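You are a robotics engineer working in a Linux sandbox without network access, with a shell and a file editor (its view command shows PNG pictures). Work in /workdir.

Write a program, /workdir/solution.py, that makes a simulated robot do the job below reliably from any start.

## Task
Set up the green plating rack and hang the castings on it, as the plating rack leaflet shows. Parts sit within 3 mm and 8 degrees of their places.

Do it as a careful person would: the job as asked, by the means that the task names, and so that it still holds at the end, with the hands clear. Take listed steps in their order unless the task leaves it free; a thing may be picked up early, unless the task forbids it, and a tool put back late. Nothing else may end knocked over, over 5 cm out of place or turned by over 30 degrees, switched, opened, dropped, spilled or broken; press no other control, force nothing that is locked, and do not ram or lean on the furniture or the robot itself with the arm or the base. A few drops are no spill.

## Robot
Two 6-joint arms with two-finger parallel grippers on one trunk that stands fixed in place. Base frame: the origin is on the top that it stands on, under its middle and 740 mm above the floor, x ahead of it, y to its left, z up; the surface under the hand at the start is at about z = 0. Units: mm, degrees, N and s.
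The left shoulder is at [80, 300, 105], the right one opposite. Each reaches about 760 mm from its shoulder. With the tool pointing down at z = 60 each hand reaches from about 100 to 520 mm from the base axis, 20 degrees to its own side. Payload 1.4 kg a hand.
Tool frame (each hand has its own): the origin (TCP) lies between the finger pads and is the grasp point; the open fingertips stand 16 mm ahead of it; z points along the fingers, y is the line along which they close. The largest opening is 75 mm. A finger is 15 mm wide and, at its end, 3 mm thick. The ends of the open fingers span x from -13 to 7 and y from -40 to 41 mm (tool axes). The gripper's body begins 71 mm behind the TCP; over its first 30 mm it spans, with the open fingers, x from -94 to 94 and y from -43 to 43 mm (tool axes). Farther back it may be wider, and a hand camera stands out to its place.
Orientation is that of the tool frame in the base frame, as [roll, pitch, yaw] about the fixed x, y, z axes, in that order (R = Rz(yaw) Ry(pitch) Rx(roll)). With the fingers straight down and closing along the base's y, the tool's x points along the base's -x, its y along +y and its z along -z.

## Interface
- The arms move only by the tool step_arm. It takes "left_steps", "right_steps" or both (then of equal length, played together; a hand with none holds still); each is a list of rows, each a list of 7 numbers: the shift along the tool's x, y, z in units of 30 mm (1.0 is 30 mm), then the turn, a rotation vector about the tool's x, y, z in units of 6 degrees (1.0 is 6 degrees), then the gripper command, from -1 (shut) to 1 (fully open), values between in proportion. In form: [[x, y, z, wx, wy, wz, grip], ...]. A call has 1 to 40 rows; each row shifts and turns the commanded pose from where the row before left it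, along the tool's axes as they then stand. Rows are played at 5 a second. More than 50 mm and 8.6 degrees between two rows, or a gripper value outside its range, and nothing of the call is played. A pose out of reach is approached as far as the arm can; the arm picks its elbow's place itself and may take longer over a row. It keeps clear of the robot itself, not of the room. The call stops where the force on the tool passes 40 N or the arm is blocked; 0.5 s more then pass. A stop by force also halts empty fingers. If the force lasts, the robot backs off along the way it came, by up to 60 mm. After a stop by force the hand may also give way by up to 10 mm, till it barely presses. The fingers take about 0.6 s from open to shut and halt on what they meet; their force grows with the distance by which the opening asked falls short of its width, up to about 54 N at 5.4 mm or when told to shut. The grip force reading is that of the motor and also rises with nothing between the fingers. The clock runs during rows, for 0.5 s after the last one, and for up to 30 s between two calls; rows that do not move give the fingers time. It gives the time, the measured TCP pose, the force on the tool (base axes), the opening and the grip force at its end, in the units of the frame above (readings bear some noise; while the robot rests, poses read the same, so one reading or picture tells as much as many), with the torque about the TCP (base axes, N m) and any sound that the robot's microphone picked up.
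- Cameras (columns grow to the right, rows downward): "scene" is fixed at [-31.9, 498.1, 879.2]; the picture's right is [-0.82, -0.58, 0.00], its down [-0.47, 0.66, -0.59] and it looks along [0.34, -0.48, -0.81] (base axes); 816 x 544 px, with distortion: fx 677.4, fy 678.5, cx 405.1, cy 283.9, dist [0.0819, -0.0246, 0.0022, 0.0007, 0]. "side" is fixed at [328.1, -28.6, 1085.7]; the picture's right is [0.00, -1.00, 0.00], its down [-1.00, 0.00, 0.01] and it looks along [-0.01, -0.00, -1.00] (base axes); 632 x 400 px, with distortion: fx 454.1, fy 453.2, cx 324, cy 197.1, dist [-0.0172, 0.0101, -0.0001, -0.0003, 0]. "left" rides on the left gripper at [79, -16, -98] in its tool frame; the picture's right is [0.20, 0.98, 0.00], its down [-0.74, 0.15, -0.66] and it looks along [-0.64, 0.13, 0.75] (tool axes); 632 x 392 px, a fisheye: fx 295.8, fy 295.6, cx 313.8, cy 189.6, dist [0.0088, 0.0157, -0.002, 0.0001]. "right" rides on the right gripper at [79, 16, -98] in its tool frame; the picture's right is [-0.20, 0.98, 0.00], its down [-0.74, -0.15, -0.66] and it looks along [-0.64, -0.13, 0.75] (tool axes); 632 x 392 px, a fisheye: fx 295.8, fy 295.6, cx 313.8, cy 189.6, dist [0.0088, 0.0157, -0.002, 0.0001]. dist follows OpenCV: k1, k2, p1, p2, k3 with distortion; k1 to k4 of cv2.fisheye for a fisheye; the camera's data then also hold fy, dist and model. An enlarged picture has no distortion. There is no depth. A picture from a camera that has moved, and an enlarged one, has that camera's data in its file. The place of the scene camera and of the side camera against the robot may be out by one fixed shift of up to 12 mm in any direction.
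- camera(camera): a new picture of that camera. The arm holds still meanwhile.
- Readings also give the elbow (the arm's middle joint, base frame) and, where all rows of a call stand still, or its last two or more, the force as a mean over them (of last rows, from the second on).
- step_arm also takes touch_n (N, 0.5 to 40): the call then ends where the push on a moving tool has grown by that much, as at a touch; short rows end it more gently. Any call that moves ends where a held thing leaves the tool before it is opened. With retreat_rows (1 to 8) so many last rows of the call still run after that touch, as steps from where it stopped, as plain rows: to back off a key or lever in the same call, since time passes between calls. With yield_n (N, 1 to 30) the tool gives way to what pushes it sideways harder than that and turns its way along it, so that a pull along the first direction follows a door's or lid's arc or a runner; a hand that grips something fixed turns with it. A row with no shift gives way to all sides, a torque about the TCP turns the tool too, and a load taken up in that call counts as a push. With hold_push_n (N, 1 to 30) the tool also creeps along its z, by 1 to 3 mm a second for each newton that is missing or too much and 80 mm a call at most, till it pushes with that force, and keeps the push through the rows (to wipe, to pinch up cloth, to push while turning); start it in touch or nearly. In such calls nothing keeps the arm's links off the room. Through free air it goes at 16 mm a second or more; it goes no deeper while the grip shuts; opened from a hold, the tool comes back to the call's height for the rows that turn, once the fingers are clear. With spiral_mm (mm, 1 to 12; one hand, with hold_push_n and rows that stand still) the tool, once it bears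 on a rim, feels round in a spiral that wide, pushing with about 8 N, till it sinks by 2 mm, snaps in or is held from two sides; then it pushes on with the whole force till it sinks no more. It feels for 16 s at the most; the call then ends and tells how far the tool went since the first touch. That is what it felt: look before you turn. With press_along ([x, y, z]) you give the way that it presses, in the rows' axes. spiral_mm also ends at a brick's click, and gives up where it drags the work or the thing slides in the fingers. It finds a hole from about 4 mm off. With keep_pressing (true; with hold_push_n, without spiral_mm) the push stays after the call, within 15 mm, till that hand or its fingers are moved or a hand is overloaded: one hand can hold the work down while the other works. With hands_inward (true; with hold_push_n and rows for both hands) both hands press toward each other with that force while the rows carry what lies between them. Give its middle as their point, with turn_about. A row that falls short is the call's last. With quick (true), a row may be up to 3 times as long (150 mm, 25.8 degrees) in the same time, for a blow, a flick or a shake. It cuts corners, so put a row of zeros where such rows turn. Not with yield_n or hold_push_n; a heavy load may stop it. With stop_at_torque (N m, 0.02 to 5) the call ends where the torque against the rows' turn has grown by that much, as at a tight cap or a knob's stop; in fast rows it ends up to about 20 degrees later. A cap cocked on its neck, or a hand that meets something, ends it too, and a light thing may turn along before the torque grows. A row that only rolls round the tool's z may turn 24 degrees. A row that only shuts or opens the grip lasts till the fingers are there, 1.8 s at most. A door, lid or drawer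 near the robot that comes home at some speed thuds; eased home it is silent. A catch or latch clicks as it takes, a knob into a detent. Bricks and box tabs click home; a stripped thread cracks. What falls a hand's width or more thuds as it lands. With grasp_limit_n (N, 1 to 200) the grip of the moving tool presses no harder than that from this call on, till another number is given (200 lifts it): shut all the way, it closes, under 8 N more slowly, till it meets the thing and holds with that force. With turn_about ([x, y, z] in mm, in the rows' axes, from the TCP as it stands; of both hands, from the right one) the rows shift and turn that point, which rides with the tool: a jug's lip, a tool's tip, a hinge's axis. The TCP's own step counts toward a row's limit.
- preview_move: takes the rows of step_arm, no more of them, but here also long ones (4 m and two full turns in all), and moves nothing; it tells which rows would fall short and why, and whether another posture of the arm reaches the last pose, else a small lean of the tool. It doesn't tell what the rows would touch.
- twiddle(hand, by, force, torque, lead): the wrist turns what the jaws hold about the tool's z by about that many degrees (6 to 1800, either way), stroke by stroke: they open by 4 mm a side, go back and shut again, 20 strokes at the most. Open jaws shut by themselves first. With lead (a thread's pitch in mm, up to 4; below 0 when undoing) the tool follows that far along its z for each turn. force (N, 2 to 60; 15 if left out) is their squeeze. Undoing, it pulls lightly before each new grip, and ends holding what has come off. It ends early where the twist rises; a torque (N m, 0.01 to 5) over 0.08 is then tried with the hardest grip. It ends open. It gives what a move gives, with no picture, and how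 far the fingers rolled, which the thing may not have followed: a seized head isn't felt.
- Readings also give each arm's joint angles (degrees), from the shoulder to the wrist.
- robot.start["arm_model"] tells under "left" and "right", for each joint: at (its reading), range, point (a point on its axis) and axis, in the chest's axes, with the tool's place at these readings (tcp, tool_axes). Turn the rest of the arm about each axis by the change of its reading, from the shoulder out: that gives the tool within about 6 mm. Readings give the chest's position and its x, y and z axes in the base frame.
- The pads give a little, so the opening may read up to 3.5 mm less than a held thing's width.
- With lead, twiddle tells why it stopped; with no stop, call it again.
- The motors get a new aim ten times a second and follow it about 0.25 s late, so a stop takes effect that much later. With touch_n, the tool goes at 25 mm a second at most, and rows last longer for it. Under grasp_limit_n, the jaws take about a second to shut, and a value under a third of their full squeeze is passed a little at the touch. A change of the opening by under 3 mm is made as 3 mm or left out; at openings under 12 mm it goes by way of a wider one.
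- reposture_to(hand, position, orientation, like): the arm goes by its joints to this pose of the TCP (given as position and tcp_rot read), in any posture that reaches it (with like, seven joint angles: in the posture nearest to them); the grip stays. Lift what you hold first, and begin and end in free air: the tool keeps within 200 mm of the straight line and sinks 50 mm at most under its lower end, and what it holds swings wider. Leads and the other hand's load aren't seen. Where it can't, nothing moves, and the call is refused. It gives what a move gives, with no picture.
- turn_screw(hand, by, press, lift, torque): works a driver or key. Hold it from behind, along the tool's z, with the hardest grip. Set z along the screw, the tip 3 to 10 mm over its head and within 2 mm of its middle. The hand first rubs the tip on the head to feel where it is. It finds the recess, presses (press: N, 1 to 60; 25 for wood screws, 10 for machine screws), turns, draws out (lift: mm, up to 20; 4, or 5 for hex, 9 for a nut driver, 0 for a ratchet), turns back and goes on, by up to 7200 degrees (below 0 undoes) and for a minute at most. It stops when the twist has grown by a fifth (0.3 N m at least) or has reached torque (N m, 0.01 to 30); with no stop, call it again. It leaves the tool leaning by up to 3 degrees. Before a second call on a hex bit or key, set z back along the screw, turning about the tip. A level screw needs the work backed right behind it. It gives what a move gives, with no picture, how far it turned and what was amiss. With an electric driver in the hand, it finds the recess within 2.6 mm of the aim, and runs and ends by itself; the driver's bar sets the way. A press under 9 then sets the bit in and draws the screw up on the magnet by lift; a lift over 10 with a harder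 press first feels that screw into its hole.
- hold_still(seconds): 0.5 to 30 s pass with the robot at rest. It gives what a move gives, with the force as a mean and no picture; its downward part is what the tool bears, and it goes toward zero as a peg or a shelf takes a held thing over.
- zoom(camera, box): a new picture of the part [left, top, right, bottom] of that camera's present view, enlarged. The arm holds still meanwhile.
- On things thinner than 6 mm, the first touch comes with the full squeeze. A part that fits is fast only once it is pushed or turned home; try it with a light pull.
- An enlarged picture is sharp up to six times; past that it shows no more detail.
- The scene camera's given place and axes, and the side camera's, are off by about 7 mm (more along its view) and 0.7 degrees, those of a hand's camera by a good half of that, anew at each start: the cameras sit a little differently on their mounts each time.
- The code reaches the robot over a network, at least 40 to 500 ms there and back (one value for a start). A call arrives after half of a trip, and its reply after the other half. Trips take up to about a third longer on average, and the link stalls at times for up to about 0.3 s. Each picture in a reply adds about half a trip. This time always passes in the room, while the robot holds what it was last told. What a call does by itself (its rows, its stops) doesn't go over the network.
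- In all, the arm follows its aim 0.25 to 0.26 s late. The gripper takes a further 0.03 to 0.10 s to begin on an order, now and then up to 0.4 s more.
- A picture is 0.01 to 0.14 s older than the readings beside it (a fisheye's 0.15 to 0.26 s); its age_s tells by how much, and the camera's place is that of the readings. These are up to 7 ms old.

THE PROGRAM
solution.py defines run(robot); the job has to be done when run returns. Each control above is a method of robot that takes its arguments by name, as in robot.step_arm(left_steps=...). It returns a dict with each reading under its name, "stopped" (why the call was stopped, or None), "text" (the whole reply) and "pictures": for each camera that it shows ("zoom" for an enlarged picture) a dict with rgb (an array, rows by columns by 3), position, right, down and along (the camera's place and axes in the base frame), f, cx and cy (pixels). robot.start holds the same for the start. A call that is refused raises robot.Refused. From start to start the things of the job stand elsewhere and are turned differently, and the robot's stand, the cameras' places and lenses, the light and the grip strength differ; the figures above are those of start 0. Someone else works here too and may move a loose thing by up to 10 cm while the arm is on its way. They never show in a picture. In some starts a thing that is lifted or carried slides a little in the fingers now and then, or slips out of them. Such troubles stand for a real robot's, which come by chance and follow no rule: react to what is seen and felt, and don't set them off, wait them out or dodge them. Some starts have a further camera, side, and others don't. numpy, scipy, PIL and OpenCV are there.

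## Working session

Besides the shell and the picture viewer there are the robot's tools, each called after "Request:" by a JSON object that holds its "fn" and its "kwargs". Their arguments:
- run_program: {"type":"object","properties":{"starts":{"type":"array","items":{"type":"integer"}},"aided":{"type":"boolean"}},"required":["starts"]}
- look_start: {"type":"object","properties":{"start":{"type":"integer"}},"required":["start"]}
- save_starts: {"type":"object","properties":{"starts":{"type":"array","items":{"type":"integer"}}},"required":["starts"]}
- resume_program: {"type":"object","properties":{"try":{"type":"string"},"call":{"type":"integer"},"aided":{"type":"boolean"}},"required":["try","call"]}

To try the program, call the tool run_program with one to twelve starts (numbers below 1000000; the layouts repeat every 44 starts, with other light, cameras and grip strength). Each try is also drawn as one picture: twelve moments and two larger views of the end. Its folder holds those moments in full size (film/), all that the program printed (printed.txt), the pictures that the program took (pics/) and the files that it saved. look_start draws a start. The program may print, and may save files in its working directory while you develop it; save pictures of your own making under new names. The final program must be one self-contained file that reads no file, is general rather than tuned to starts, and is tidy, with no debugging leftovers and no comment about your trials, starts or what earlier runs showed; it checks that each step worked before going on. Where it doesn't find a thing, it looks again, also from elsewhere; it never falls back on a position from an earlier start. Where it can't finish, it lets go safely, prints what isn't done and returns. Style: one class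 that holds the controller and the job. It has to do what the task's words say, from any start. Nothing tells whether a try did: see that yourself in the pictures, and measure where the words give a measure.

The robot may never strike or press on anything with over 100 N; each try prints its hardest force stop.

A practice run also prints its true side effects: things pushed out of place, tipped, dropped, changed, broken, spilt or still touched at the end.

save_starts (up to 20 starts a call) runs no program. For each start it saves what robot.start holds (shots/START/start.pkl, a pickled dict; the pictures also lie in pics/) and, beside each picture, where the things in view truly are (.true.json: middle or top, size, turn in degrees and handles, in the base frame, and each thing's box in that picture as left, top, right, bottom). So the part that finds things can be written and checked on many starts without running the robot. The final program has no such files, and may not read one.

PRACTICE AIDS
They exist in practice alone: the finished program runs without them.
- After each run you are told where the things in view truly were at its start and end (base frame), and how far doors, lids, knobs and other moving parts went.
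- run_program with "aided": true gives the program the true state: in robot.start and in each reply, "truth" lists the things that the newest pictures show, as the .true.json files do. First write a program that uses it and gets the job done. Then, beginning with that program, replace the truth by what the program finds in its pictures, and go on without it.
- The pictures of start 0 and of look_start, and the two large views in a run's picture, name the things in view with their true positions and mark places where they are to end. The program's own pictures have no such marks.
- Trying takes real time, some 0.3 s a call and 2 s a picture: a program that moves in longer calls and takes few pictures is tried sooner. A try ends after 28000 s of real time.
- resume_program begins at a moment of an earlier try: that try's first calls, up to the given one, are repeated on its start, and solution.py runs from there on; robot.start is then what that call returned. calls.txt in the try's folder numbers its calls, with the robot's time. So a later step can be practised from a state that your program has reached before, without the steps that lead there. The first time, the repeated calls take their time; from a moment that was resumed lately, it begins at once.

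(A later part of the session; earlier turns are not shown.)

View /workdir/m.png

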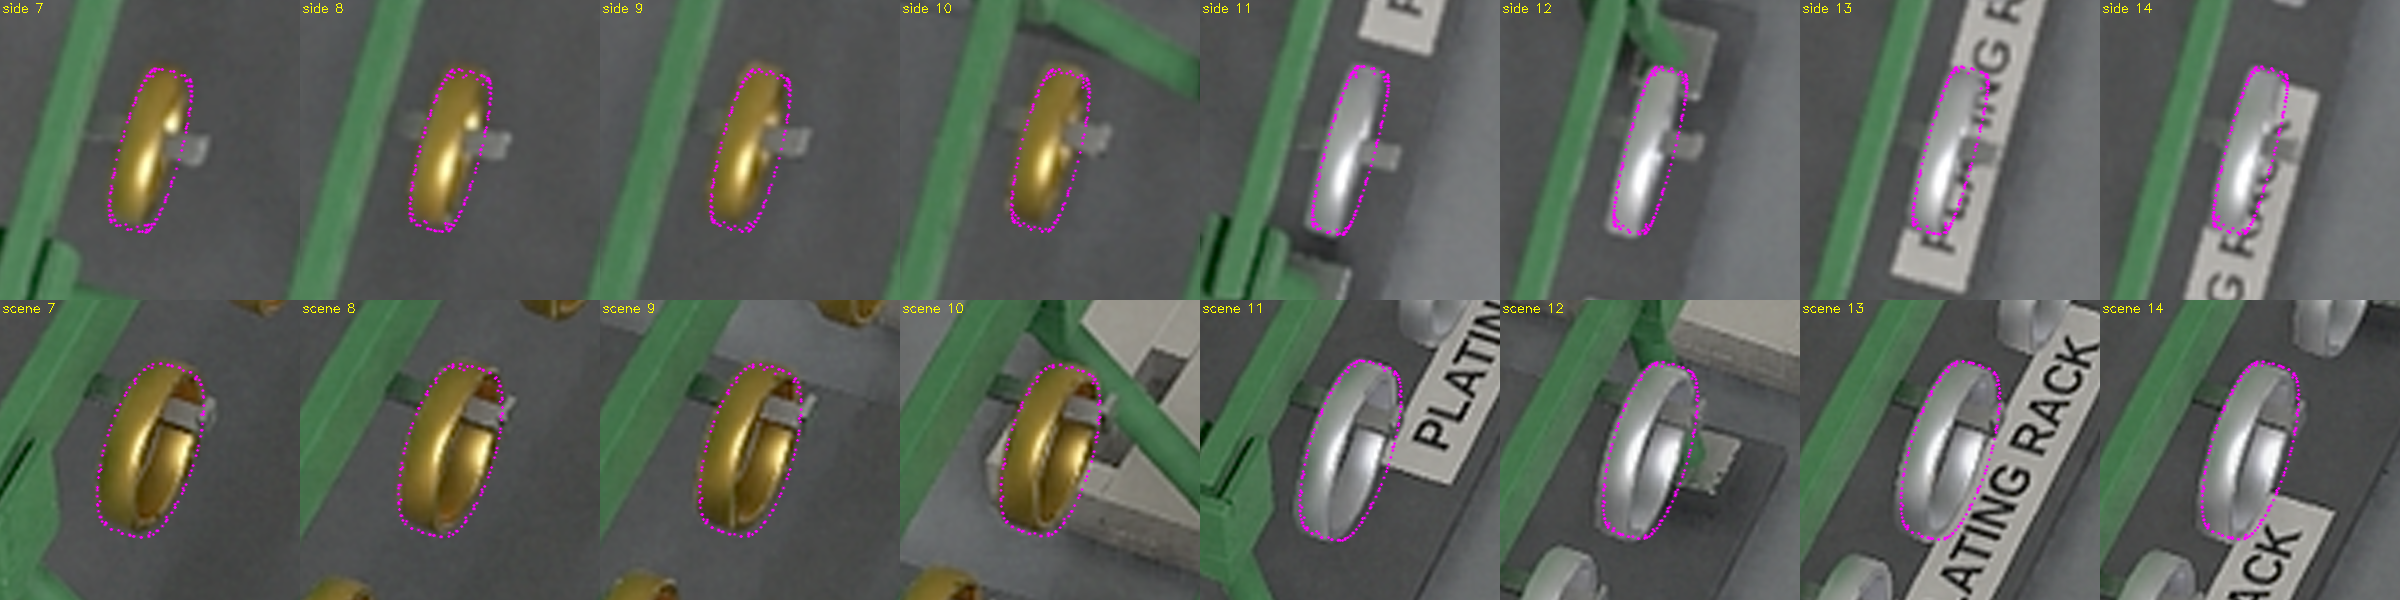

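```bash
cd /workdir && for d in runs/05[357]_*; do r=$(basename $d | sed 's/^0//; s/_start/./'); echo -n "$r: "; ./lg.sh $r | grep "REVIEW hook" | tail -2 | sed -E 's/^\[[0-9]+\] REVIEW hook//' | tr '\n' '|'; echo; done
```

```text
53.100:  [.8 0 1.2] 2 yaw 1 s0.75 | [.9 0 1.1] 2 yaw -1 s0.74 |
53.101:  [1 -.1 1.1] 2 yaw 0 s0.81 | [1 -.2 1.1] 3 yaw -1 s0.72 |
53.103:  [.9 -.1 1.1] 3 yaw -1 s0.81 | [1.1 -.1 .9] 2 yaw -1 s0.78 |
53.104:  [.8 .1 1.3] 5 yaw 5 s0.90 | [.9 0 1.] 2 yaw 0 s0.75 |
53.88:  [1 -.2 1.2] 3 yaw -0 s0.82 | [1 -.1 1.] 2 yaw 1 s0.84 |
53.89:  [.9 -.2 1.] 3 yaw 1 s0.76 | [1.4 0 .3] 1 yaw 0 s0.81 |
53.91:  [.8 -.1 1.1] 3 yaw 0 s0.76 | [.9 -.2 .7] 2 yaw 0 s0.71 |
53.93:  [.6 -.4 1.4] 3 yaw -0 s0.73 | [1.2 0 .7] 2 yaw -1 s0.82 |
53.94:  [.9 -.2 1.2] 2 yaw -0 s0.82 | [.8 -.1 1.2] 3 yaw -1 s0.77 |
53.96:  [.9 -.2 1.2] 3 yaw 1 s0.81 | [1 -.3 .8] 2 yaw -0 s0.82 |
53.98:  [.8 -.3 1.1] 3 yaw -1 s0.79 | [.5 -.5 .7] 1 yaw -1 s0.76 |
53.99:  [.9 -.1 1.1] 3 yaw -0 s0.82 | [1.1 -.4 1.1] 3 yaw 0 s0.78 |
55.102:  [.6 -.1 1.2] 2 yaw -1 s0.74 | [.7 0 .8] 2 yaw -2 s0.72 |
55.149:  [.6 -.2 1.5] 3 yaw 1 s0.71 | [.6 0 1.3] 2 yaw -0 s0.75 |
55.150:  [.9 -.1 1.3] 3 yaw -1 s0.82 | [.7 -.2 1.4] 3 yaw -1 s0.78 |
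55.151:  [.5 -.3 1.4] 4 yaw 1 s0.71 | [1.1 .1 .7] 2 yaw 1 s0.81 |
55.152:  [.8 -.1 1.2] 3 yaw -1 s0.80 | [.7 0 1.1] 3 yaw 1 s0.76 |
55.153:  [.9 -.1 1.2] 2 yaw -0 s0.80 | [1 -.3 .6] 2 yaw 1 s0.81 |
55.154:  [.9 -.1 1.3] 3 yaw -1 s0.82 | [.9 -.2 1.1] 3 yaw -2 s0.77 |
55.156:  [1.2 -.1 1.] 2 yaw 0 s0.83 | [1.1 -.4 .9] 3 yaw -0 s0.81 |
55.157:  [1 -.2 1.] 3 yaw 1 s0.77 | [.7 -.3 .8] 3 yaw -0 s0.72 |
55.158:  [.9 .1 1.4] 3 yaw 1 s0.79 | [1 -.3 1.] 3 yaw 0 s0.79 |
55.160:  [.8 -.2 1.1] 3 yaw -0 s0.77 | [.9 0 .9] 3 yaw 0 s0.73 |
55.161:  [.7 0 1.3] 2 yaw -1 s0.85 | [1.2 -.3 1.] 2 yaw -1 s0.84 |
57.178:  [.6 .3 1.4] 3 yaw 0 s0.76 | [1 -.1 .9] 4 yaw -2 s0.66 |
57.180:  [.9 0 1.1] 3 yaw 1 s0.78 | [.8 -.1 1.] 3 yaw -1 s0.71 |
57.183:  [1.2 -.3 .6] 2 yaw -0 s0.77 | [.9 .2 1.] 1 yaw -1 s0.70 |
57.185:  [1.3 -.3 .9] 2 yaw 1 s0.83 | [1.6 -.7 .1] 2 yaw -0 s0.73 |
57.199:  [1.1 -.2 1.1] 3 yaw -0 s0.81 | [1 .1 1.3] 3 yaw -0 s0.78 |
57.206:  [.6 -.5 1.3] 3 yaw -1 s0.77 | [.8 0 1.5] 2 yaw 2 s0.83 |
57.207:  [.7 -.1 1.3] 3 yaw -0 s0.73 | [1 -.1 .7] 2 yaw -1 s0.73 |
57.208:  [.8 .1 1.2] 3 yaw -1 s0.77 | [1.3 .3 .8] 1 yaw -1 s0.67 |
57.211:  [.7 -.1 1.3] 4 yaw 3 s0.71 | [.7 -.1 1.3] 3 yaw 1 s0.78 |
57.214:  [.8 0 1.2] 3 yaw 1 s0.78 | [.5 .1 1.3] 3 yaw -1 s0.69 |
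57.218:  [.7 -.1 1.4] 3 yaw 0 s0.78 | [.7 0 1.2] 2 yaw -1 s0.68 |
57.219:  [.7 .1 1.3] 3 yaw 0 s0.78 | [.7 .1 1.1] 3 yaw -1 s0.71 |
```

```bash
cd /workdir && for d in runs/0[2345]*_*; do [ -f $d/log.txt ] || continue; r=$(basename $d | sed 's/^0//; s/_start/./'); ./lg.sh $r | grep "REVIEW hook.*TRUE" | tail -2 | sed -E "s/^\[[0-9]+\] REVIEW hook/$r/"; done | tail -40; sed -n 1,20p src/p3.py
```

```text
# ---------------------------------------------------------------- the job's parts, seats and grasps

def seats():
    """The leaflet's steps in order: each part's kind, its pose in the rack's frame and the bar that it hangs on.

    A large hoop beside a pocket is let go off the middle of its prong, which leaves room for the outer finger.
    """
    def seat(kind, pose, base=None):
        outer = (kind == 'large hoop') * np.fix(pose[1, 3] / PRONGS[-1])
        aim = pose @ frame(0, -4 * outer, 1.2 * abs(outer))
        return Bag(kind=kind, pose=pose, aim=aim, base=base, thing=None, attempts=0)

    bars = [seat('bar', frame(x, 0, top - POCKET_DEPTH + 9)) for x, top in POCKETS]
    castings = [seat(kind, bar.pose @ frame(-13.5, y, -7 - np.sqrt((radius - WALL) ** 2 - 2.5 ** 2)), bar)
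                for (kind, radius), bar in zip(RADIUS.items(), bars[::-1])
                for y in np.take(PRONGS, [3, 0, 2, 1] if kind == 'large hoop' else [3, 2, 1, 0])]
    return bars + castings + [seat('hook', frame(POST_X, y, POST_TOP + 6.9)) for y in (POST_Y, -POST_Y)]
```

Request:
{"fn": "run_program", "kwargs": {"starts": [540,541,542,543,544,545,546,547,548,549,550,551]}}

```text
start 540: the program ran to its end; ended at 1522 s after 682 calls; force stops 0; side effects: none; picture: runs/059_start540/film.png
truly, at the start (base frame, mm): plating rack frame middle [340.0, -10.0, 108.0], turned -90.0 degrees; pronged bar middle [251.0, 165.0, 9.0], turned 4.0 degrees; pronged bar middle [299.0, 219.0, 9.0], turned 0.0 degrees; pronged bar middle [420.0, 299.0, 9.0], turned -13.0 degrees; cast ring middle [224.0, -49.0, 12.0], turned -112.0 degrees; cast ring middle [207.0, -123.0, 12.0], turned -80.0 degrees; cast ring middle [169.0, -315.0, 12.0], turned -114.0 degrees; cast ring middle [421.0, -342.0, 12.0], turned 68.0 degrees; cast medium hoop middle [240.0, -247.0, 20.0], turned -90.0 degrees; cast medium hoop middle [280.0, -247.0, 20.0], turned -90.0 degrees; cast medium hoop middle [320.0, -247.0, 20.0], turned -90.0 degrees; cast medium hoop middle [360.0, -247.0, 20.0], turned -90.0 degrees; cast large hoop middle [240.0, -191.0, 23.0], turned -90.0 degrees; cast large hoop middle [280.0, -191.0, 23.0], turned -90.0 degrees; cast large hoop middle [320.0, -191.0, 23.0], turned -90.0 degrees; cast large hoop middle [360.0, -191.0, 23.0], turned -90.0 degrees
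truly, at the end (base frame, mm): plating rack frame middle [340.0, -10.0, 108.0], turned -90.0 degrees; pronged bar middle [269.0, -9.0, 71.0], turned -90.0 degrees; pronged bar middle [314.0, -9.0, 121.0], turned -90.0 degrees; pronged bar middle [359.0, -9.0, 171.0], turned -90.0 degrees; cast ring middle [357.0, 17.0, 155.0], turned -90.0 degrees; cast ring middle [357.0, 69.0, 155.0], turned -90.0 degrees; cast ring middle [357.0, -88.0, 155.0], turned 89.0 degrees; cast ring middle [357.0, -36.0, 155.0], turned 90.0 degrees; cast medium hoop middle [312.0, -35.0, 101.0], turned -88.0 degrees; cast medium hoop middle [312.0, -87.0, 101.0], turned -91.0 degrees; cast medium hoop middle [312.0, 69.0, 101.0], turned -90.0 degrees; cast medium hoop middle [311.0, 17.0, 101.0], turned -90.0 degrees; cast large hoop middle [267.0, -35.0, 49.0], turned 91.0 degrees; cast large hoop middle [267.0, -87.0, 49.0], turned -91.0 degrees; cast large hoop middle [265.0, 69.0, 48.0], turned -89.0 degrees; cast large hoop middle [267.0, 17.0, 48.0], turned -91.0 degrees

start 541: the program ran to its end; ended at 2248 s after 905 calls; force stops 1, the hardest at 40 N; side effects: none; picture: runs/059_start541/film.png
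truly, at the start (base frame, mm): plating rack frame middle [390.0, 40.0, 108.0], turned -90.0 degrees; pronged bar middle [381.0, 210.0, 9.0], turned -4.0 degrees; pronged bar middle [309.0, 270.0, 9.0], turned -1.0 degrees; pronged bar middle [311.0, 342.0, 9.0], turned 9.0 degrees; cast ring middle [379.0, -356.0, 12.0], turned 168.0 degrees; cast ring middle [278.0, 57.0, 12.0], turned -22.0 degrees; cast ring middle [96.0, 10.0, 12.0], turned -81.0 degrees; cast ring middle [303.0, -248.0, 12.0], turned 55.0 degrees; cast medium hoop middle [340.0, -197.0, 20.0], turned -93.0 degrees; cast medium hoop middle [380.0, -199.0, 20.0], turned -93.0 degrees; cast medium hoop middle [420.0, -201.0, 20.0], turned -93.0 degrees; cast medium hoop middle [460.0, -203.0, 20.0], turned -93.0 degrees; cast large hoop middle [342.0, -141.0, 23.0], turned -93.0 degrees; cast large hoop middle [382.0, -143.0, 23.0], turned -93.0 degrees; cast large hoop middle [422.0, -145.0, 23.0], turned -93.0 degrees; cast large hoop middle [462.0, -147.0, 23.0], turned -93.0 degrees
truly, at the end (base frame, mm): plating rack frame middle [390.0, 40.0, 108.0], turned -90.0 degrees; pronged bar middle [319.0, 41.0, 71.0], turned -90.0 degrees; pronged bar middle [364.0, 41.0, 121.0], turned -90.0 degrees; pronged bar middle [409.0, 41.0, 171.0], turned -90.0 degrees; cast ring middle [408.0, -37.0, 155.0], turned 89.0 degrees; cast ring middle [407.0, 15.0, 155.0], turned -89.0 degrees; cast ring middle [405.0, 119.0, 155.0], turned 90.0 degrees; cast ring middle [407.0, 67.0, 155.0], turned 90.0 degrees; cast medium hoop middle [362.0, 119.0, 101.0], turned -89.0 degrees; cast medium hoop middle [362.0, 67.0, 101.0], turned -90.0 degrees; cast medium hoop middle [362.0, 15.0, 101.0], turned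 -90.0 degrees; cast medium hoop middle [362.0, -37.0, 101.0], turned -90.0 degrees; cast large hoop middle [317.0, 119.0, 48.0], turned -89.0 degrees; cast large hoop middle [317.0, -37.0, 48.0], turned -91.0 degrees; cast large hoop middle [317.0, 66.0, 48.0], turned -90.0 degrees; cast large hoop middle [318.0, 15.0, 49.0], turned -89.0 degrees
the left arm stopped: stopped in row 10 (left hand): the force on the tool passed its limit at 40 N (the readings are from after the stop); the commanded pose is now the measured one
the bar does not go into its seat
the bar does not go into its seat
the bar does not go into its seat
the bar does not go into its seat

start 542: the program ran to its end; ended at 1486 s after 594 calls; force stops 0; side effects: none; picture: runs/059_start542/film.png
truly, at the start (base frame, mm): plating rack frame middle [338.0, 87.0, 108.0], turned -95.0 degrees; pronged bar middle [312.0, 257.0, 9.0], turned -3.0 degrees; pronged bar middle [325.0, 318.0, 9.0], turned -4.0 degrees; pronged bar middle [273.0, 403.0, 9.0], turned -4.0 degrees; cast ring middle [303.0, -281.0, 12.0], turned 11.0 degrees; cast ring middle [170.0, -19.0, 12.0], turned 161.0 degrees; cast ring middle [202.0, -185.0, 12.0], turned 50.0 degrees; cast ring middle [206.0, -144.0, 12.0], turned -95.0 degrees; cast medium hoop middle [268.0, -158.0, 20.0], turned -93.0 degrees; cast medium hoop middle [308.0, -160.0, 20.0], turned -93.0 degrees; cast medium hoop middle [348.0, -162.0, 20.0], turned -93.0 degrees; cast medium hoop middle [388.0, -164.0, 20.0], turned -93.0 degrees; cast large hoop middle [271.0, -102.0, 23.0], turned -93.0 degrees; cast large hoop middle [311.0, -104.0, 23.0], turned -93.0 degrees; cast large hoop middle [351.0, -106.0, 23.0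], turned -93.0 degrees; cast large hoop middle [391.0, -108.0, 23.0], turned -93.0 degrees
truly, at the end (base frame, mm): plating rack frame middle [338.0, 87.0, 108.0], turned -95.0 degrees; pronged bar middle [312.0, 90.0, 121.0], turned -95.0 degrees; pronged bar middle [267.0, 95.0, 71.0], turned -95.0 degrees; pronged bar middle [356.0, 87.0, 171.0], turned -95.0 degrees; cast ring middle [348.0, 9.0, 155.0], turned 85.0 degrees; cast ring middle [361.0, 165.0, 155.0], turned -94.0 degrees; cast ring middle [353.0, 61.0, 155.0], turned 85.0 degrees; cast ring middle [357.0, 113.0, 155.0], turned -95.0 degrees; cast medium hoop middle [304.0, 13.0, 101.0], turned 86.0 degrees; cast medium hoop middle [312.0, 117.0, 101.0], turned -94.0 degrees; cast medium hoop middle [317.0, 168.0, 102.0], turned -94.0 degrees; cast medium hoop middle [308.0, 65.0, 101.0], turned -95.0 degrees; cast large hoop middle [272.0, 172.0, 48.0], turned -94.0 degrees; cast large hoop middle [258.0, 17.0, 48.0], turned -96.0 degrees; cast large hoop middle [267.0, 121.0, 48.0], turned -94.0 degrees; cast large hoop middle [263.0, 68.0, 49.0], turned -94.0 degrees

start 543: the program ran to its end; ended at 1265 s after 587 calls; force stops 0; side effects: none; picture: runs/059_start543/film.png
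truly, at the start (base frame, mm): plating rack frame middle [390.0, 46.0, 108.0], turned -90.0 degrees; pronged bar middle [391.0, 206.0, 9.0], turned -2.0 degrees; pronged bar middle [374.0, 285.0, 9.0], turned -4.0 degrees; pronged bar middle [512.0, 365.0, 9.0], turned -172.0 degrees; cast ring middle [197.0, -152.0, 12.0], turned 4.0 degrees; cast ring middle [272.0, -12.0, 12.0], turned -139.0 degrees; cast ring middle [372.0, -338.0, 12.0], turned 58.0 degrees; cast ring middle [466.0, -251.0, 12.0], turned -175.0 degrees; cast medium hoop middle [290.0, -197.0, 20.0], turned -90.0 degrees; cast medium hoop middle [330.0, -197.0, 20.0], turned -90.0 degrees; cast medium hoop middle [370.0, -197.0, 20.0], turned -90.0 degrees; cast medium hoop middle [410.0, -197.0, 20.0], turned -90.0 degrees; cast large hoop middle [290.0, -141.0, 23.0], turned -90.0 degrees; cast large hoop middle [330.0, -141.0, 23.0], turned -90.0 degrees; cast large hoop middle [370.0, -141.0, 23.0], turned -90.0 degrees; cast large hoop middle [410.0, -141.0, 23.0], turned -90.0 degrees
truly, at the end (base frame, mm): plating rack frame middle [390.0, 46.0, 108.0], turned -90.0 degrees; pronged bar middle [364.0, 47.0, 121.0], turned -90.0 degrees; pronged bar middle [319.0, 47.0, 71.0], turned -90.0 degrees; pronged bar middle [409.0, 45.0, 171.0], turned -90.0 degrees; cast ring middle [407.0, 124.0, 155.0], turned 90.0 degrees; cast ring middle [408.0, 71.0, 155.0], turned -91.0 degrees; cast ring middle [407.0, 20.0, 155.0], turned 89.0 degrees; cast ring middle [406.0, -33.0, 155.0], turned 90.0 degrees; cast medium hoop middle [363.0, 125.0, 101.0], turned -89.0 degrees; cast medium hoop middle [362.0, 73.0, 101.0], turned -90.0 degrees; cast medium hoop middle [362.0, 21.0, 101.0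], turned -90.0 degrees; cast medium hoop middle [362.0, -31.0, 101.0], turned -91.0 degrees; cast large hoop middle [317.0, 125.0, 48.0], turned -89.0 degrees; cast large hoop middle [315.0, -31.0, 48.0], turned -92.0 degrees; cast large hoop middle [317.0, 74.0, 48.0], turned -90.0 degrees; cast large hoop middle [318.0, 21.0, 48.0], turned -89.0 degrees

start 544: the program ran to its end; ended at 1418 s after 644 calls; force stops 0; side effects: none; picture: runs/059_start544/film.png
truly, at the start (base frame, mm): plating rack frame middle [390.0, 40.0, 108.0], turned -90.0 degrees; pronged bar middle [230.0, 204.0, 9.0], turned 0.0 degrees; pronged bar middle [309.0, 288.0, 9.0], turned -1.0 degrees; pronged bar middle [410.0, 351.0, 9.0], turned 172.0 degrees; cast ring middle [160.0, -48.0, 12.0], turned -150.0 degrees; cast ring middle [465.0, -129.0, 12.0], turned 75.0 degrees; cast ring middle [483.0, -225.0, 12.0], turned 118.0 degrees; cast ring middle [315.0, -290.0, 12.0], turned 31.0 degrees; cast medium hoop middle [290.0, -197.0, 20.0], turned -90.0 degrees; cast medium hoop middle [330.0, -197.0, 20.0], turned -90.0 degrees; cast medium hoop middle [370.0, -197.0, 20.0], turned -90.0 degrees; cast medium hoop middle [410.0, -197.0, 20.0], turned -90.0 degrees; cast large hoop middle [290.0, -141.0, 23.0], turned -90.0 degrees; cast large hoop middle [330.0, -141.0, 23.0], turned -90.0 degrees; cast large hoop middle [370.0, -141.0, 23.0], turned -90.0 degrees; cast large hoop middle [410.0, -141.0, 23.0], turned -90.0 degrees
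truly, at the end (base frame, mm): plating rack frame middle [390.0, 40.0, 108.0], turned -90.0 degrees; pronged bar middle [319.0, 41.0, 71.0], turned -90.0 degrees; pronged bar middle [409.0, 40.0, 171.0], turned -90.0 degrees; pronged bar middle [364.0, 41.0, 121.0], turned -90.0 degrees; cast ring middle [406.0, 118.0, 155.0], turned -90.0 degrees; cast ring middle [407.0, -38.0, 155.0], turned -92.0 degrees; cast ring middle [407.0, 14.0, 155.0], turned 89.0 degrees; cast ring middle [407.0, 66.0, 155.0], turned 90.0 degrees; cast medium hoop middle [363.0, 67.0, 101.0], turned -90.0 degrees; cast medium hoop middle [361.0, 119.0, 101.0], turned -89.0 degrees; cast medium hoop middle [361.0, 15.0, 101.0], turned -89.0 degrees; cast medium hoop middle [361.0, -37.0, 101.0], turned -90.0 degrees; cast large hoop middle [315.0, 118.0, 48.0], turned -89.0 degrees; cast large hoop middle [317.0, -38.0, 48.0], turned -91.0 degrees; cast large hoop middle [317.0, 66.0, 48.0], turned -90.0 degrees; cast large hoop middle [317.0, 14.0, 48.0], turned -90.0 degrees

start 545: the program ran to its end; ended at 1518 s after 658 calls; force stops 0; side effects: none; picture: runs/059_start545/film.png
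truly, at the start (base frame, mm): plating rack frame middle [379.0, 45.0, 108.0], turned -82.0 degrees; pronged bar middle [355.0, 222.0, 9.0], turned -1.0 degrees; pronged bar middle [344.0, 280.0, 9.0], turned 7.0 degrees; pronged bar middle [383.0, 359.0, 9.0], turned 10.0 degrees; cast ring middle [435.0, -319.0, 12.0], turned -16.0 degrees; cast ring middle [113.0, -61.0, 12.0], turned 75.0 degrees; cast ring middle [116.0, 53.0, 12.0], turned -159.0 degrees; cast ring middle [148.0, -186.0, 12.0], turned -123.0 degrees; cast medium hoop middle [315.0, -189.0, 20.0], turned -91.0 degrees; cast medium hoop middle [355.0, -189.0, 20.0], turned -91.0 degrees; cast medium hoop middle [395.0, -190.0, 20.0], turned -91.0 degrees; cast medium hoop middle [435.0, -190.0, 20.0], turned -91.0 degrees; cast large hoop middle [316.0, -133.0, 23.0], turned -91.0 degrees; cast large hoop middle [356.0, -133.0, 23.0], turned -91.0 degrees; cast large hoop middle [396.0, -134.0, 23.0], turned -91.0 degrees; cast large hoop middle [436.0, -134.0, 23.0], turned -91.0 degrees
truly, at the end (base frame, mm): plating rack frame middle [379.0, 45.0, 108.0], turned -82.0 degrees; pronged bar middle [352.0, 42.0, 121.0], turned -82.0 degrees; pronged bar middle [308.0, 36.0, 71.0], turned -82.0 degrees; pronged bar middle [397.0, 48.0, 171.0], turned -82.0 degrees; cast ring middle [399.0, 23.0, 155.0], turned -82.0 degrees; cast ring middle [392.0, 74.0, 155.0], turned -81.0 degrees; cast ring middle [384.0, 125.0, 155.0], turned 99.0 degrees; cast ring middle [405.0, -29.0, 155.0], turned -82.0 degrees; cast medium hoop middle [340.0, 119.0, 101.0], turned -82.0 degrees; cast medium hoop middle [347.0, 68.0, 101.0], turned -82.0 degrees; cast medium hoop middle [354.0, 16.0, 101.0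], turned -81.0 degrees; cast medium hoop middle [362.0, -35.0, 102.0], turned -83.0 degrees; cast large hoop middle [295.0, 112.0, 48.0], turned -81.0 degrees; cast large hoop middle [318.0, -41.0, 48.0], turned 98.0 degrees; cast large hoop middle [302.0, 62.0, 48.0], turned 100.0 degrees; cast large hoop middle [310.0, 10.0, 49.0], turned -79.0 degrees

start 546: the program ran to its end; ended at 1615 s after 704 calls; force stops 0; side effects: none; picture: runs/059_start546/film.png
truly, at the start (base frame, mm): plating rack frame middle [392.0, -65.0, 108.0], turned -89.0 degrees; pronged bar middle [191.0, 115.0, 9.0], turned -179.0 degrees; pronged bar middle [354.0, 169.0, 9.0], turned 3.0 degrees; pronged bar middle [307.0, 244.0, 9.0], turned -11.0 degrees; cast ring middle [412.0, -475.0, 12.0], turned -45.0 degrees; cast ring middle [461.0, -416.0, 12.0], turned 52.0 degrees; cast ring middle [280.0, -103.0, 12.0], turned 68.0 degrees; cast ring middle [245.0, -209.0, 12.0], turned 114.0 degrees; cast medium hoop middle [315.0, -294.0, 20.0], turned -94.0 degrees; cast medium hoop middle [355.0, -297.0, 20.0], turned -94.0 degrees; cast medium hoop middle [394.0, -300.0, 20.0], turned -94.0 degrees; cast medium hoop middle [434.0, -303.0, 20.0], turned -94.0 degrees; cast large hoop middle [319.0, -238.0, 23.0], turned -94.0 degrees; cast large hoop middle [359.0, -241.0, 23.0], turned -94.0 degrees; cast large hoop middle [399.0, -244.0, 23.0], turned -94.0 degrees; cast large hoop middle [439.0, -248.0, 23.0], turned -94.0 degrees
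truly, at the end (base frame, mm): plating rack frame middle [392.0, -65.0, 108.0], turned -89.0 degrees; pronged bar middle [320.0, -68.0, 71.0], turned -89.0 degrees; pronged bar middle [365.0, -65.0, 121.0], turned -89.0 degrees; pronged bar middle [410.0, -66.0, 171.0], turned -89.0 degrees; cast ring middle [411.0, -144.0, 155.0], turned -89.0 degrees; cast ring middle [409.0, -92.0, 155.0], turned 91.0 degrees; cast ring middle [407.0, 12.0, 155.0], turned 91.0 degrees; cast ring middle [408.0, -40.0, 155.0], turned 93.0 degrees; cast medium hoop middle [366.0, -143.0, 101.0], turned -90.0 degrees; cast medium hoop middle [363.0, 13.0, 102.0], turned -88.0 degrees; cast medium hoop middle [364.0, -39.0, 101.0], turned -89.0 degrees; cast medium hoop middle [364.0, -91.0, 101.0], turned -89.0 degrees; cast large hoop middle [317.0, 10.0, 48.0], turned -91.0 degrees; cast large hoop middle [317.0, -41.0, 48.0], turned 90.0 degrees; cast large hoop middle [321.0, -94.0, 49.0], turned -90.0 degrees; cast large hoop middle [318.0, -146.0, 48.0], turned -92.0 degrees
the left arm stopped: stopped in row 16 (left hand): the held thing left the tool; the commanded pose is now the measured one
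something is in the way to the hook

start 547: the program ran to its end; ended at 1680 s after 689 calls; force stops 0; side effects: none; picture: runs/059_start547/film.png
truly, at the start (base frame, mm): plating rack frame middle [331.0, 88.0, 108.0], turned -82.0 degrees; pronged bar middle [339.0, 264.0, 9.0], turned -2.0 degrees; pronged bar middle [300.0, 320.0, 9.0], turned 0.0 degrees; pronged bar middle [361.0, 394.0, 9.0], turned 4.0 degrees; cast ring middle [318.0, -253.0, 12.0], turned 149.0 degrees; cast ring middle [429.0, -87.0, 12.0], turned 64.0 degrees; cast ring middle [420.0, -215.0, 12.0], turned 130.0 degrees; cast ring middle [199.0, -256.0, 12.0], turned -94.0 degrees; cast medium hoop middle [240.0, -147.0, 20.0], turned -90.0 degrees; cast medium hoop middle [280.0, -147.0, 20.0], turned -90.0 degrees; cast medium hoop middle [320.0, -147.0, 20.0], turned -90.0 degrees; cast medium hoop middle [360.0, -147.0, 20.0], turned -90.0 degrees; cast large hoop middle [240.0, -91.0, 23.0], turned -90.0 degrees; cast large hoop middle [280.0, -91.0, 23.0], turned -90.0 degrees; cast large hoop middle [320.0, -91.0, 23.0], turned -90.0 degrees; cast large hoop middle [360.0, -91.0, 23.0], turned -90.0 degrees
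truly, at the end (base frame, mm): plating rack frame middle [331.0, 88.0, 108.0], turned -82.0 degrees; pronged bar middle [261.0, 79.0, 71.0], turned -82.0 degrees; pronged bar middle [350.0, 91.0, 171.0], turned -82.0 degrees; pronged bar middle [305.0, 85.0, 121.0], turned -82.0 degrees; cast ring middle [337.0, 168.0, 155.0], turned 98.0 degrees; cast ring middle [352.0, 64.0, 155.0], turned -81.0 degrees; cast ring middle [343.0, 116.0, 155.0], turned 98.0 degrees; cast ring middle [359.0, 13.0, 155.0], turned -82.0 degrees; cast medium hoop middle [315.0, 7.0, 101.0], turned -82.0 degrees; cast medium hoop middle [292.0, 162.0, 101.0], turned -81.0 degrees; cast medium hoop middle [299.0, 110.0, 101.0], turned -82.0 degrees; cast medium hoop middle [307.0, 59.0, 101.0], turned -81.0 degrees; cast large hoop middle [247.0, 155.0, 48.0], turned -81.0 degrees; cast large hoop middle [270.0, 1.0, 49.0], turned -85.0 degrees; cast large hoop middle [255.0, 104.0, 49.0], turned 98.0 degrees; cast large hoop middle [263.0, 52.0, 48.0], turned -83.0 degrees
no clear way for the left arm

start 548: the program ran to its end; ended at 1413 s after 626 calls; force stops 0; side effects: none; picture: runs/059_start548/film.png
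truly, at the start (base frame, mm): plating rack frame middle [386.0, 100.0, 108.0], turned -85.0 degrees; pronged bar middle [292.0, 272.0, 9.0], turned 0.0 degrees; pronged bar middle [406.0, 326.0, 9.0], turned -1.0 degrees; pronged bar middle [289.0, 395.0, 9.0], turned 7.0 degrees; cast ring middle [148.0, -107.0, 12.0], turned -19.0 degrees; cast ring middle [152.0, -39.0, 12.0], turned 30.0 degrees; cast ring middle [470.0, -89.0, 12.0], turned -61.0 degrees; cast ring middle [210.0, -75.0, 12.0], turned 96.0 degrees; cast medium hoop middle [282.0, -130.0, 20.0], turned -89.0 degrees; cast medium hoop middle [322.0, -129.0, 20.0], turned -89.0 degrees; cast medium hoop middle [362.0, -128.0, 20.0], turned -89.0 degrees; cast medium hoop middle [402.0, -128.0, 20.0], turned -89.0 degrees; cast large hoop middle [281.0, -74.0, 23.0], turned -89.0 degrees; cast large hoop middle [321.0, -73.0, 23.0], turned -89.0 degrees; cast large hoop middle [361.0, -72.0, 23.0], turned -89.0 degrees; cast large hoop middle [401.0, -72.0, 23.0], turned -89.0 degrees
truly, at the end (base frame, mm): plating rack frame middle [386.0, 100.0, 108.0], turned -85.0 degrees; pronged bar middle [404.0, 102.0, 171.0], turned -85.0 degrees; pronged bar middle [314.0, 94.0, 71.0], turned -85.0 degrees; pronged bar middle [359.0, 98.0, 121.0], turned -85.0 degrees; cast ring middle [396.0, 179.0, 155.0], turned 95.0 degrees; cast ring middle [400.0, 128.0, 155.0], turned 95.0 degrees; cast ring middle [410.0, 24.0, 155.0], turned -85.0 degrees; cast ring middle [405.0, 76.0, 155.0], turned 95.0 degrees; cast medium hoop middle [352.0, 176.0, 102.0], turned -85.0 degrees; cast medium hoop middle [356.0, 124.0, 101.0], turned -85.0 degrees; cast medium hoop middle [360.0, 72.0, 101.0], turned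 -85.0 degrees; cast medium hoop middle [365.0, 21.0, 102.0], turned -85.0 degrees; cast large hoop middle [305.0, 172.0, 48.0], turned -84.0 degrees; cast large hoop middle [320.0, 17.0, 48.0], turned -86.0 degrees; cast large hoop middle [309.0, 120.0, 48.0], turned -88.0 degrees; cast large hoop middle [316.0, 68.0, 49.0], turned 95.0 degrees

start 549: the program ran to its end; ended at 1302 s after 707 calls; force stops 0; side effects: none; picture: runs/059_start549/film.png
truly, at the start (base frame, mm): plating rack frame middle [390.0, 40.0, 108.0], turned -90.0 degrees; pronged bar middle [420.0, 209.0, 9.0], turned -5.0 degrees; pronged bar middle [307.0, 268.0, 9.0], turned -1.0 degrees; pronged bar middle [267.0, 318.0, 9.0], turned -1.0 degrees; cast ring middle [157.0, -177.0, 12.0], turned 105.0 degrees; cast ring middle [452.0, -118.0, 12.0], turned 30.0 degrees; cast ring middle [128.0, -51.0, 12.0], turned -68.0 degrees; cast ring middle [446.0, -346.0, 12.0], turned 41.0 degrees; cast medium hoop middle [308.0, -224.0, 20.0], turned -95.0 degrees; cast medium hoop middle [348.0, -227.0, 20.0], turned -95.0 degrees; cast medium hoop middle [388.0, -230.0, 20.0], turned -95.0 degrees; cast medium hoop middle [427.0, -234.0, 20.0], turned -95.0 degrees; cast large hoop middle [312.0, -168.0, 23.0], turned -95.0 degrees; cast large hoop middle [352.0, -171.0, 23.0], turned -95.0 degrees; cast large hoop middle [392.0, -175.0, 23.0], turned -95.0 degrees; cast large hoop middle [432.0, -178.0, 23.0], turned -95.0 degrees
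truly, at the end (base frame, mm): plating rack frame middle [390.0, 40.0, 108.0], turned -90.0 degrees; pronged bar middle [319.0, 41.0, 71.0], turned -90.0 degrees; pronged bar middle [364.0, 41.0, 121.0], turned -90.0 degrees; pronged bar middle [409.0, 40.0, 171.0], turned -90.0 degrees; cast ring middle [407.0, 66.0, 155.0], turned -90.0 degrees; cast ring middle [408.0, -38.0, 155.0], turned 85.0 degrees; cast ring middle [407.0, 118.0, 155.0], turned 91.0 degrees; cast ring middle [407.0, 14.0, 155.0], turned 88.0 degrees; cast medium hoop middle [362.0, 67.0, 101.0], turned -90.0 degrees; cast medium hoop middle [363.0, 119.0, 102.0], turned -90.0 degrees; cast medium hoop middle [362.0, 15.0, 101.0], turned -90.0 degrees; cast medium hoop middle [362.0, -37.0, 101.0], turned -91.0 degrees; cast large hoop middle [317.0, 119.0, 48.0], turned -89.0 degrees; cast large hoop middle [318.0, -38.0, 48.0], turned -92.0 degrees; cast large hoop middle [317.0, 67.0, 49.0], turned -90.0 degrees; cast large hoop middle [317.0, 15.0, 48.0], turned -90.0 degrees
the bar is not where it was

start 550: the program ran to its end; ended at 1448 s after 677 calls; force stops 0; side effects: none; picture: runs/059_start550/film.png
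truly, at the start (base frame, mm): plating rack frame middle [390.0, 40.0, 108.0], turned -90.0 degrees; pronged bar middle [270.0, 203.0, 9.0], turned -1.0 degrees; pronged bar middle [331.0, 301.0, 9.0], turned 0.0 degrees; pronged bar middle [379.0, 361.0, 9.0], turned -173.0 degrees; cast ring middle [473.0, -241.0, 12.0], turned -123.0 degrees; cast ring middle [458.0, -129.0, 12.0], turned 21.0 degrees; cast ring middle [413.0, -338.0, 12.0], turned -103.0 degrees; cast ring middle [484.0, -192.0, 12.0], turned -99.0 degrees; cast medium hoop middle [290.0, -197.0, 20.0], turned -90.0 degrees; cast medium hoop middle [330.0, -197.0, 20.0], turned -90.0 degrees; cast medium hoop middle [370.0, -197.0, 20.0], turned -90.0 degrees; cast medium hoop middle [410.0, -197.0, 20.0], turned -90.0 degrees; cast large hoop middle [290.0, -141.0, 23.0], turned -90.0 degrees; cast large hoop middle [330.0, -141.0, 23.0], turned -90.0 degrees; cast large hoop middle [370.0, -141.0, 23.0], turned -90.0 degrees; cast large hoop middle [410.0, -141.0, 23.0], turned -90.0 degrees
truly, at the end (base frame, mm): plating rack frame middle [390.0, 40.0, 108.0], turned -90.0 degrees; pronged bar middle [319.0, 41.0, 71.0], turned -90.0 degrees; pronged bar middle [364.0, 41.0, 121.0], turned -90.0 degrees; pronged bar middle [409.0, 41.0, 171.0], turned -90.0 degrees; cast ring middle [407.0, 15.0, 155.0], turned 93.0 degrees; cast ring middle [405.0, 67.0, 155.0], turned -90.0 degrees; cast ring middle [405.0, 119.0, 155.0], turned -89.0 degrees; cast ring middle [407.0, -37.0, 155.0], turned -92.0 degrees; cast medium hoop middle [361.0, 67.0, 101.0], turned -89.0 degrees; cast medium hoop middle [360.0, 119.0, 101.0], turned -90.0 degrees; cast medium hoop middle [363.0, 15.0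, 101.0], turned -90.0 degrees; cast medium hoop middle [362.0, -37.0, 101.0], turned -91.0 degrees; cast large hoop middle [316.0, 119.0, 48.0], turned -89.0 degrees; cast large hoop middle [318.0, -37.0, 49.0], turned -91.0 degrees; cast large hoop middle [317.0, 67.0, 48.0], turned -90.0 degrees; cast large hoop middle [317.0, 15.0, 48.0], turned -90.0 degrees
the right arm stopped: stopped in row 12 (right hand): the held thing left the tool; the commanded pose is now the measured one

start 551: the program ran to its end; ended at 1648 s after 722 calls; force stops 0; side effects: none; picture: runs/059_start551/film.png
truly, at the start (base frame, mm): plating rack frame middle [381.0, -273.0, 108.0], turned -91.0 degrees; pronged bar middle [406.0, -105.0, 9.0], turned -6.0 degrees; pronged bar middle [367.0, -44.0, 9.0], turned -1.0 degrees; pronged bar middle [363.0, 7.0, 9.0], turned 1.0 degrees; cast ring middle [224.0, -527.0, 12.0], turned -130.0 degrees; cast ring middle [113.0, -431.0, 12.0], turned -35.0 degrees; cast ring middle [444.0, -576.0, 12.0], turned 123.0 degrees; cast ring middle [137.0, -508.0, 12.0], turned -118.0 degrees; cast medium hoop middle [290.0, -497.0, 20.0], turned -90.0 degrees; cast medium hoop middle [330.0, -497.0, 20.0], turned -90.0 degrees; cast medium hoop middle [370.0, -497.0, 20.0], turned -90.0 degrees; cast medium hoop middle [410.0, -497.0, 20.0], turned -90.0 degrees; cast large hoop middle [290.0, -441.0, 23.0], turned -90.0 degrees; cast large hoop middle [330.0, -441.0, 23.0], turned -90.0 degrees; cast large hoop middle [370.0, -441.0, 23.0], turned -90.0 degrees; cast large hoop middle [410.0, -441.0, 23.0], turned -90.0 degrees
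truly, at the end (base frame, mm): plating rack frame middle [381.0, -273.0, 108.0], turned -91.0 degrees; pronged bar middle [354.0, -272.0, 121.0], turned -91.0 degrees; pronged bar middle [309.0, -272.0, 71.0], turned -91.0 degrees; pronged bar middle [399.0, -274.0, 171.0], turned -91.0 degrees; cast ring middle [398.0, -248.0, 155.0], turned -91.0 degrees; cast ring middle [397.0, -352.0, 155.0], turned -92.0 degrees; cast ring middle [398.0, -300.0, 155.0], turned -94.0 degrees; cast ring middle [398.0, -196.0, 155.0], turned -91.0 degrees; cast medium hoop middle [353.0, -194.0, 101.0], turned -90.0 degrees; cast medium hoop middle [352.0, -246.0, 101.0], turned -90.0 degrees; cast medium hoop middle [353.0, -298.0, 101.0], turned -90.0 degrees; cast medium hoop middle [351.0, -350.0, 101.0], turned -91.0 degrees; cast large hoop middle [308.0, -194.0, 48.0], turned -89.0 degrees; cast large hoop middle [305.0, -349.0, 48.0], turned -91.0 degrees; cast large hoop middle [307.0, -298.0, 49.0], turned -90.0 degrees; cast large hoop middle [308.0, -246.0, 48.0], turned -92.0 degrees
no clear way for the right arm
```

```bash
cd /workdir && python3 hk.py 59 && cp m.png m2.png; cat runs/059_start541/printed.txt | cut -c1-150; grep -n -i "stop" runs/059_start541/calls.txt | head -20 | cut -c1-200; sed -n 60,70p runs/059_start541/calls.txt | cut -c1-200
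```

```text
543 scene 2.1mm yaw-2 s0.9 scene 1.9mm yaw-1 s0.8
549 side 1.6mm yaw0 s0.8 side 1.0mm yaw-2 s0.7
548 side 1.7mm yaw-1 s0.9 side 1.7mm yaw1 s0.9
544 side 1.2mm yaw4 s0.8 side 1.3mm yaw0 s0.8
542 side 1.1mm yaw6 s0.8 side 1.3mm yaw1 s0.8
550 scene 0.8mm yaw4 s0.8 scene 1.4mm yaw1 s0.8
540 side 1.3mm yaw0 s0.8 side 1.0mm yaw-4 s0.7
545 scene 1.1mm yaw5 s0.8 scene 1.5mm yaw1 s0.8
546 side 1.2mm yaw4 s0.8 side 1.1mm yaw-0 s0.8
547 side 1.1mm yaw1 s0.8 side 1.4mm yaw0 s0.9
551 side 0.8mm yaw-2 s0.8 side 1.1mm yaw-2 s0.8
541 side 1.2mm yaw2 s0.8 side 1.0mm yaw-2 s0.8
the left arm stopped: stopped in row 10 (left hand): the force on the tool passed its limit at 40 N (the readings are from after the stop); the comman
the bar does not go into its seat
the bar does not go into its seat
the bar does not go into its seat
the bar does not go into its seat
60 132.7 s zoom
61 133.2 s zoom
62 133.8 s zoom
63 134.4 s zoom
64 138.6 s step_arm
65 139.5 s reposture_to
66 142.8 s step_arm
67 143.0 s zoom
68 146.6 s step_arm
69 146.8 s zoom
70 148.9 s step_arm
```

View /workdir/runs/059_start541/film.png

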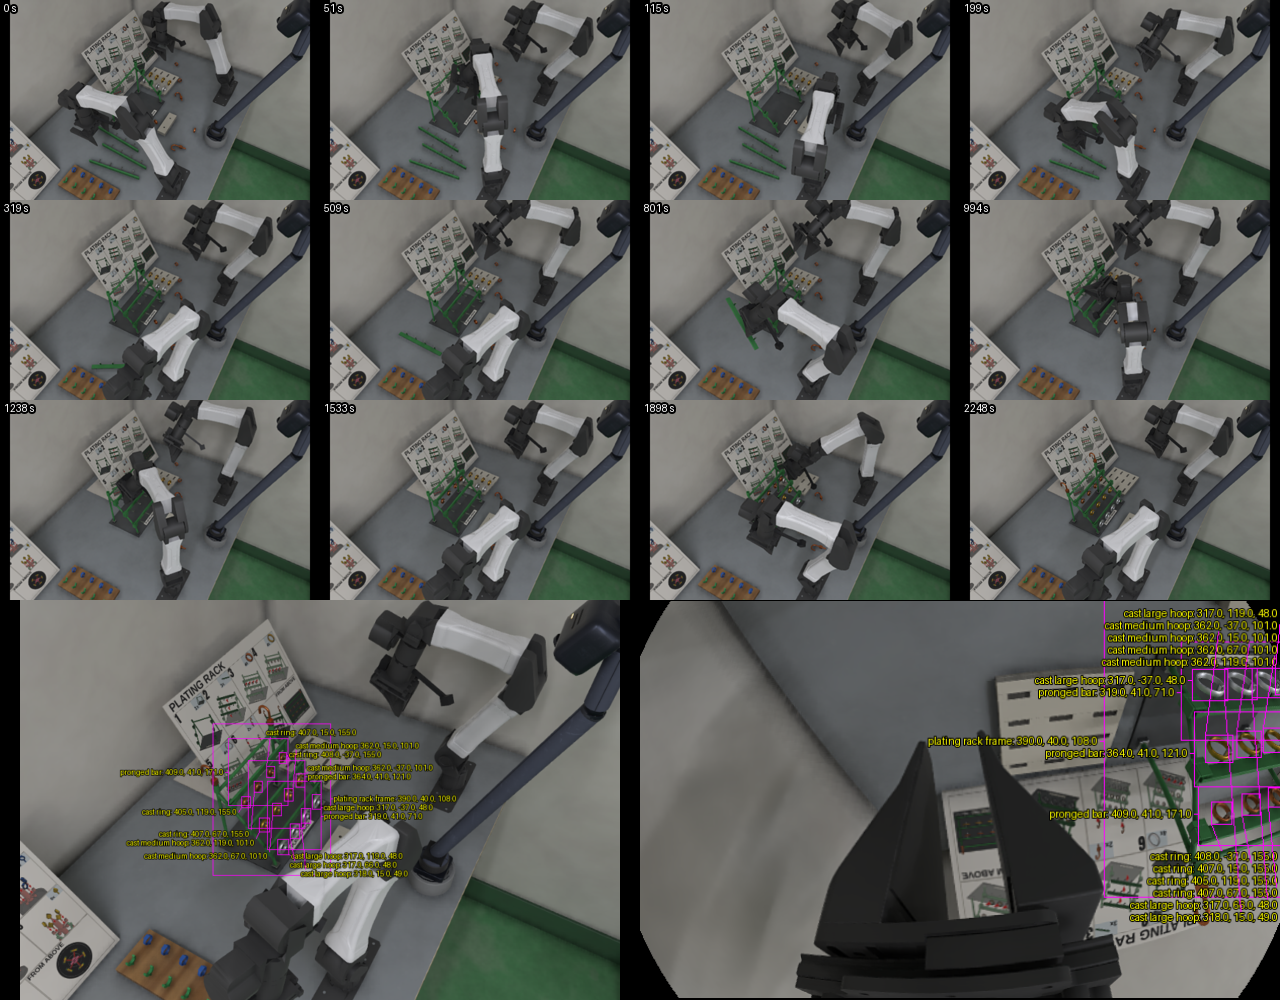

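```bash
cd /workdir && cat t5.py && ./mk.sh t5.py
```

```text
NOSIDE=False;MAXBAD=14;ATTEMPTS=10
def main(j):
    for n in j.fixed: j.overview(n)
    for a in j.arms: j.attempt(j.raise_arm,a)
    j.get_ready()
    j.complete(j.seats[:3])
2564 solution.py
```

Request:
{"fn": "run_program", "kwargs": {"starts": [541], "aided": true}}

```text
start 541: the program ran to its end; ended at 395 s after 175 calls; force stops 0; side effects: none; picture: runs/060_start541/film.png
truly, at the start (base frame, mm): plating rack frame middle [390.0, 40.0, 108.0], turned -90.0 degrees; pronged bar middle [381.0, 210.0, 9.0], turned -4.0 degrees; pronged bar middle [309.0, 270.0, 9.0], turned -1.0 degrees; pronged bar middle [311.0, 342.0, 9.0], turned 9.0 degrees; cast ring middle [379.0, -356.0, 12.0], turned 168.0 degrees; cast ring middle [278.0, 57.0, 12.0], turned -22.0 degrees; cast ring middle [96.0, 10.0, 12.0], turned -81.0 degrees; cast ring middle [303.0, -248.0, 12.0], turned 55.0 degrees; cast medium hoop middle [340.0, -197.0, 20.0], turned -93.0 degrees; cast medium hoop middle [380.0, -199.0, 20.0], turned -93.0 degrees; cast medium hoop middle [420.0, -201.0, 20.0], turned -93.0 degrees; cast medium hoop middle [460.0, -203.0, 20.0], turned -93.0 degrees; cast large hoop middle [342.0, -141.0, 23.0], turned -93.0 degrees; cast large hoop middle [382.0, -143.0, 23.0], turned -93.0 degrees; cast large hoop middle [422.0, -145.0, 23.0], turned -93.0 degrees; cast large hoop middle [462.0, -147.0, 23.0], turned -93.0 degrees
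truly, at the end (base frame, mm): plating rack frame middle [390.0, 40.0, 108.0], turned -90.0 degrees; pronged bar middle [319.0, 41.0, 71.0], turned -90.0 degrees; pronged bar middle [409.0, 40.0, 171.0], turned -90.0 degrees; pronged bar middle [364.0, 39.0, 121.0], turned -90.0 degrees; cast ring middle [379.0, -356.0, 12.0], turned 168.0 degrees; cast ring middle [278.0, 57.0, 12.0], turned -22.0 degrees; cast ring middle [96.0, 10.0, 12.0], turned -81.0 degrees; cast ring middle [303.0, -248.0, 12.0], turned 55.0 degrees; cast medium hoop middle [340.0, -197.0, 20.0], turned -93.0 degrees; cast medium hoop middle [380.0, -199.0, 20.0], turned -93.0 degrees; cast medium hoop middle [420.0, -201.0, 20.0], turned -93.0 degrees; cast medium hoop middle [460.0, -203.0, 20.0], turned -93.0 degrees; cast large hoop middle [342.0, -141.0, 23.0], turned -93.0 degrees; cast large hoop middle [382.0, -143.0, 23.0], turned -93.0 degrees; cast large hoop middle [422.0, -145.0, 23.0], turned -93.0 degrees; cast large hoop middle [462.0, -147.0, 23.0], turned -93.0 degrees
b1.0/1 b0.9/1 b1.0/2 r- r- r- r- m- m- m- m- l- l- l- l- h- h-
```

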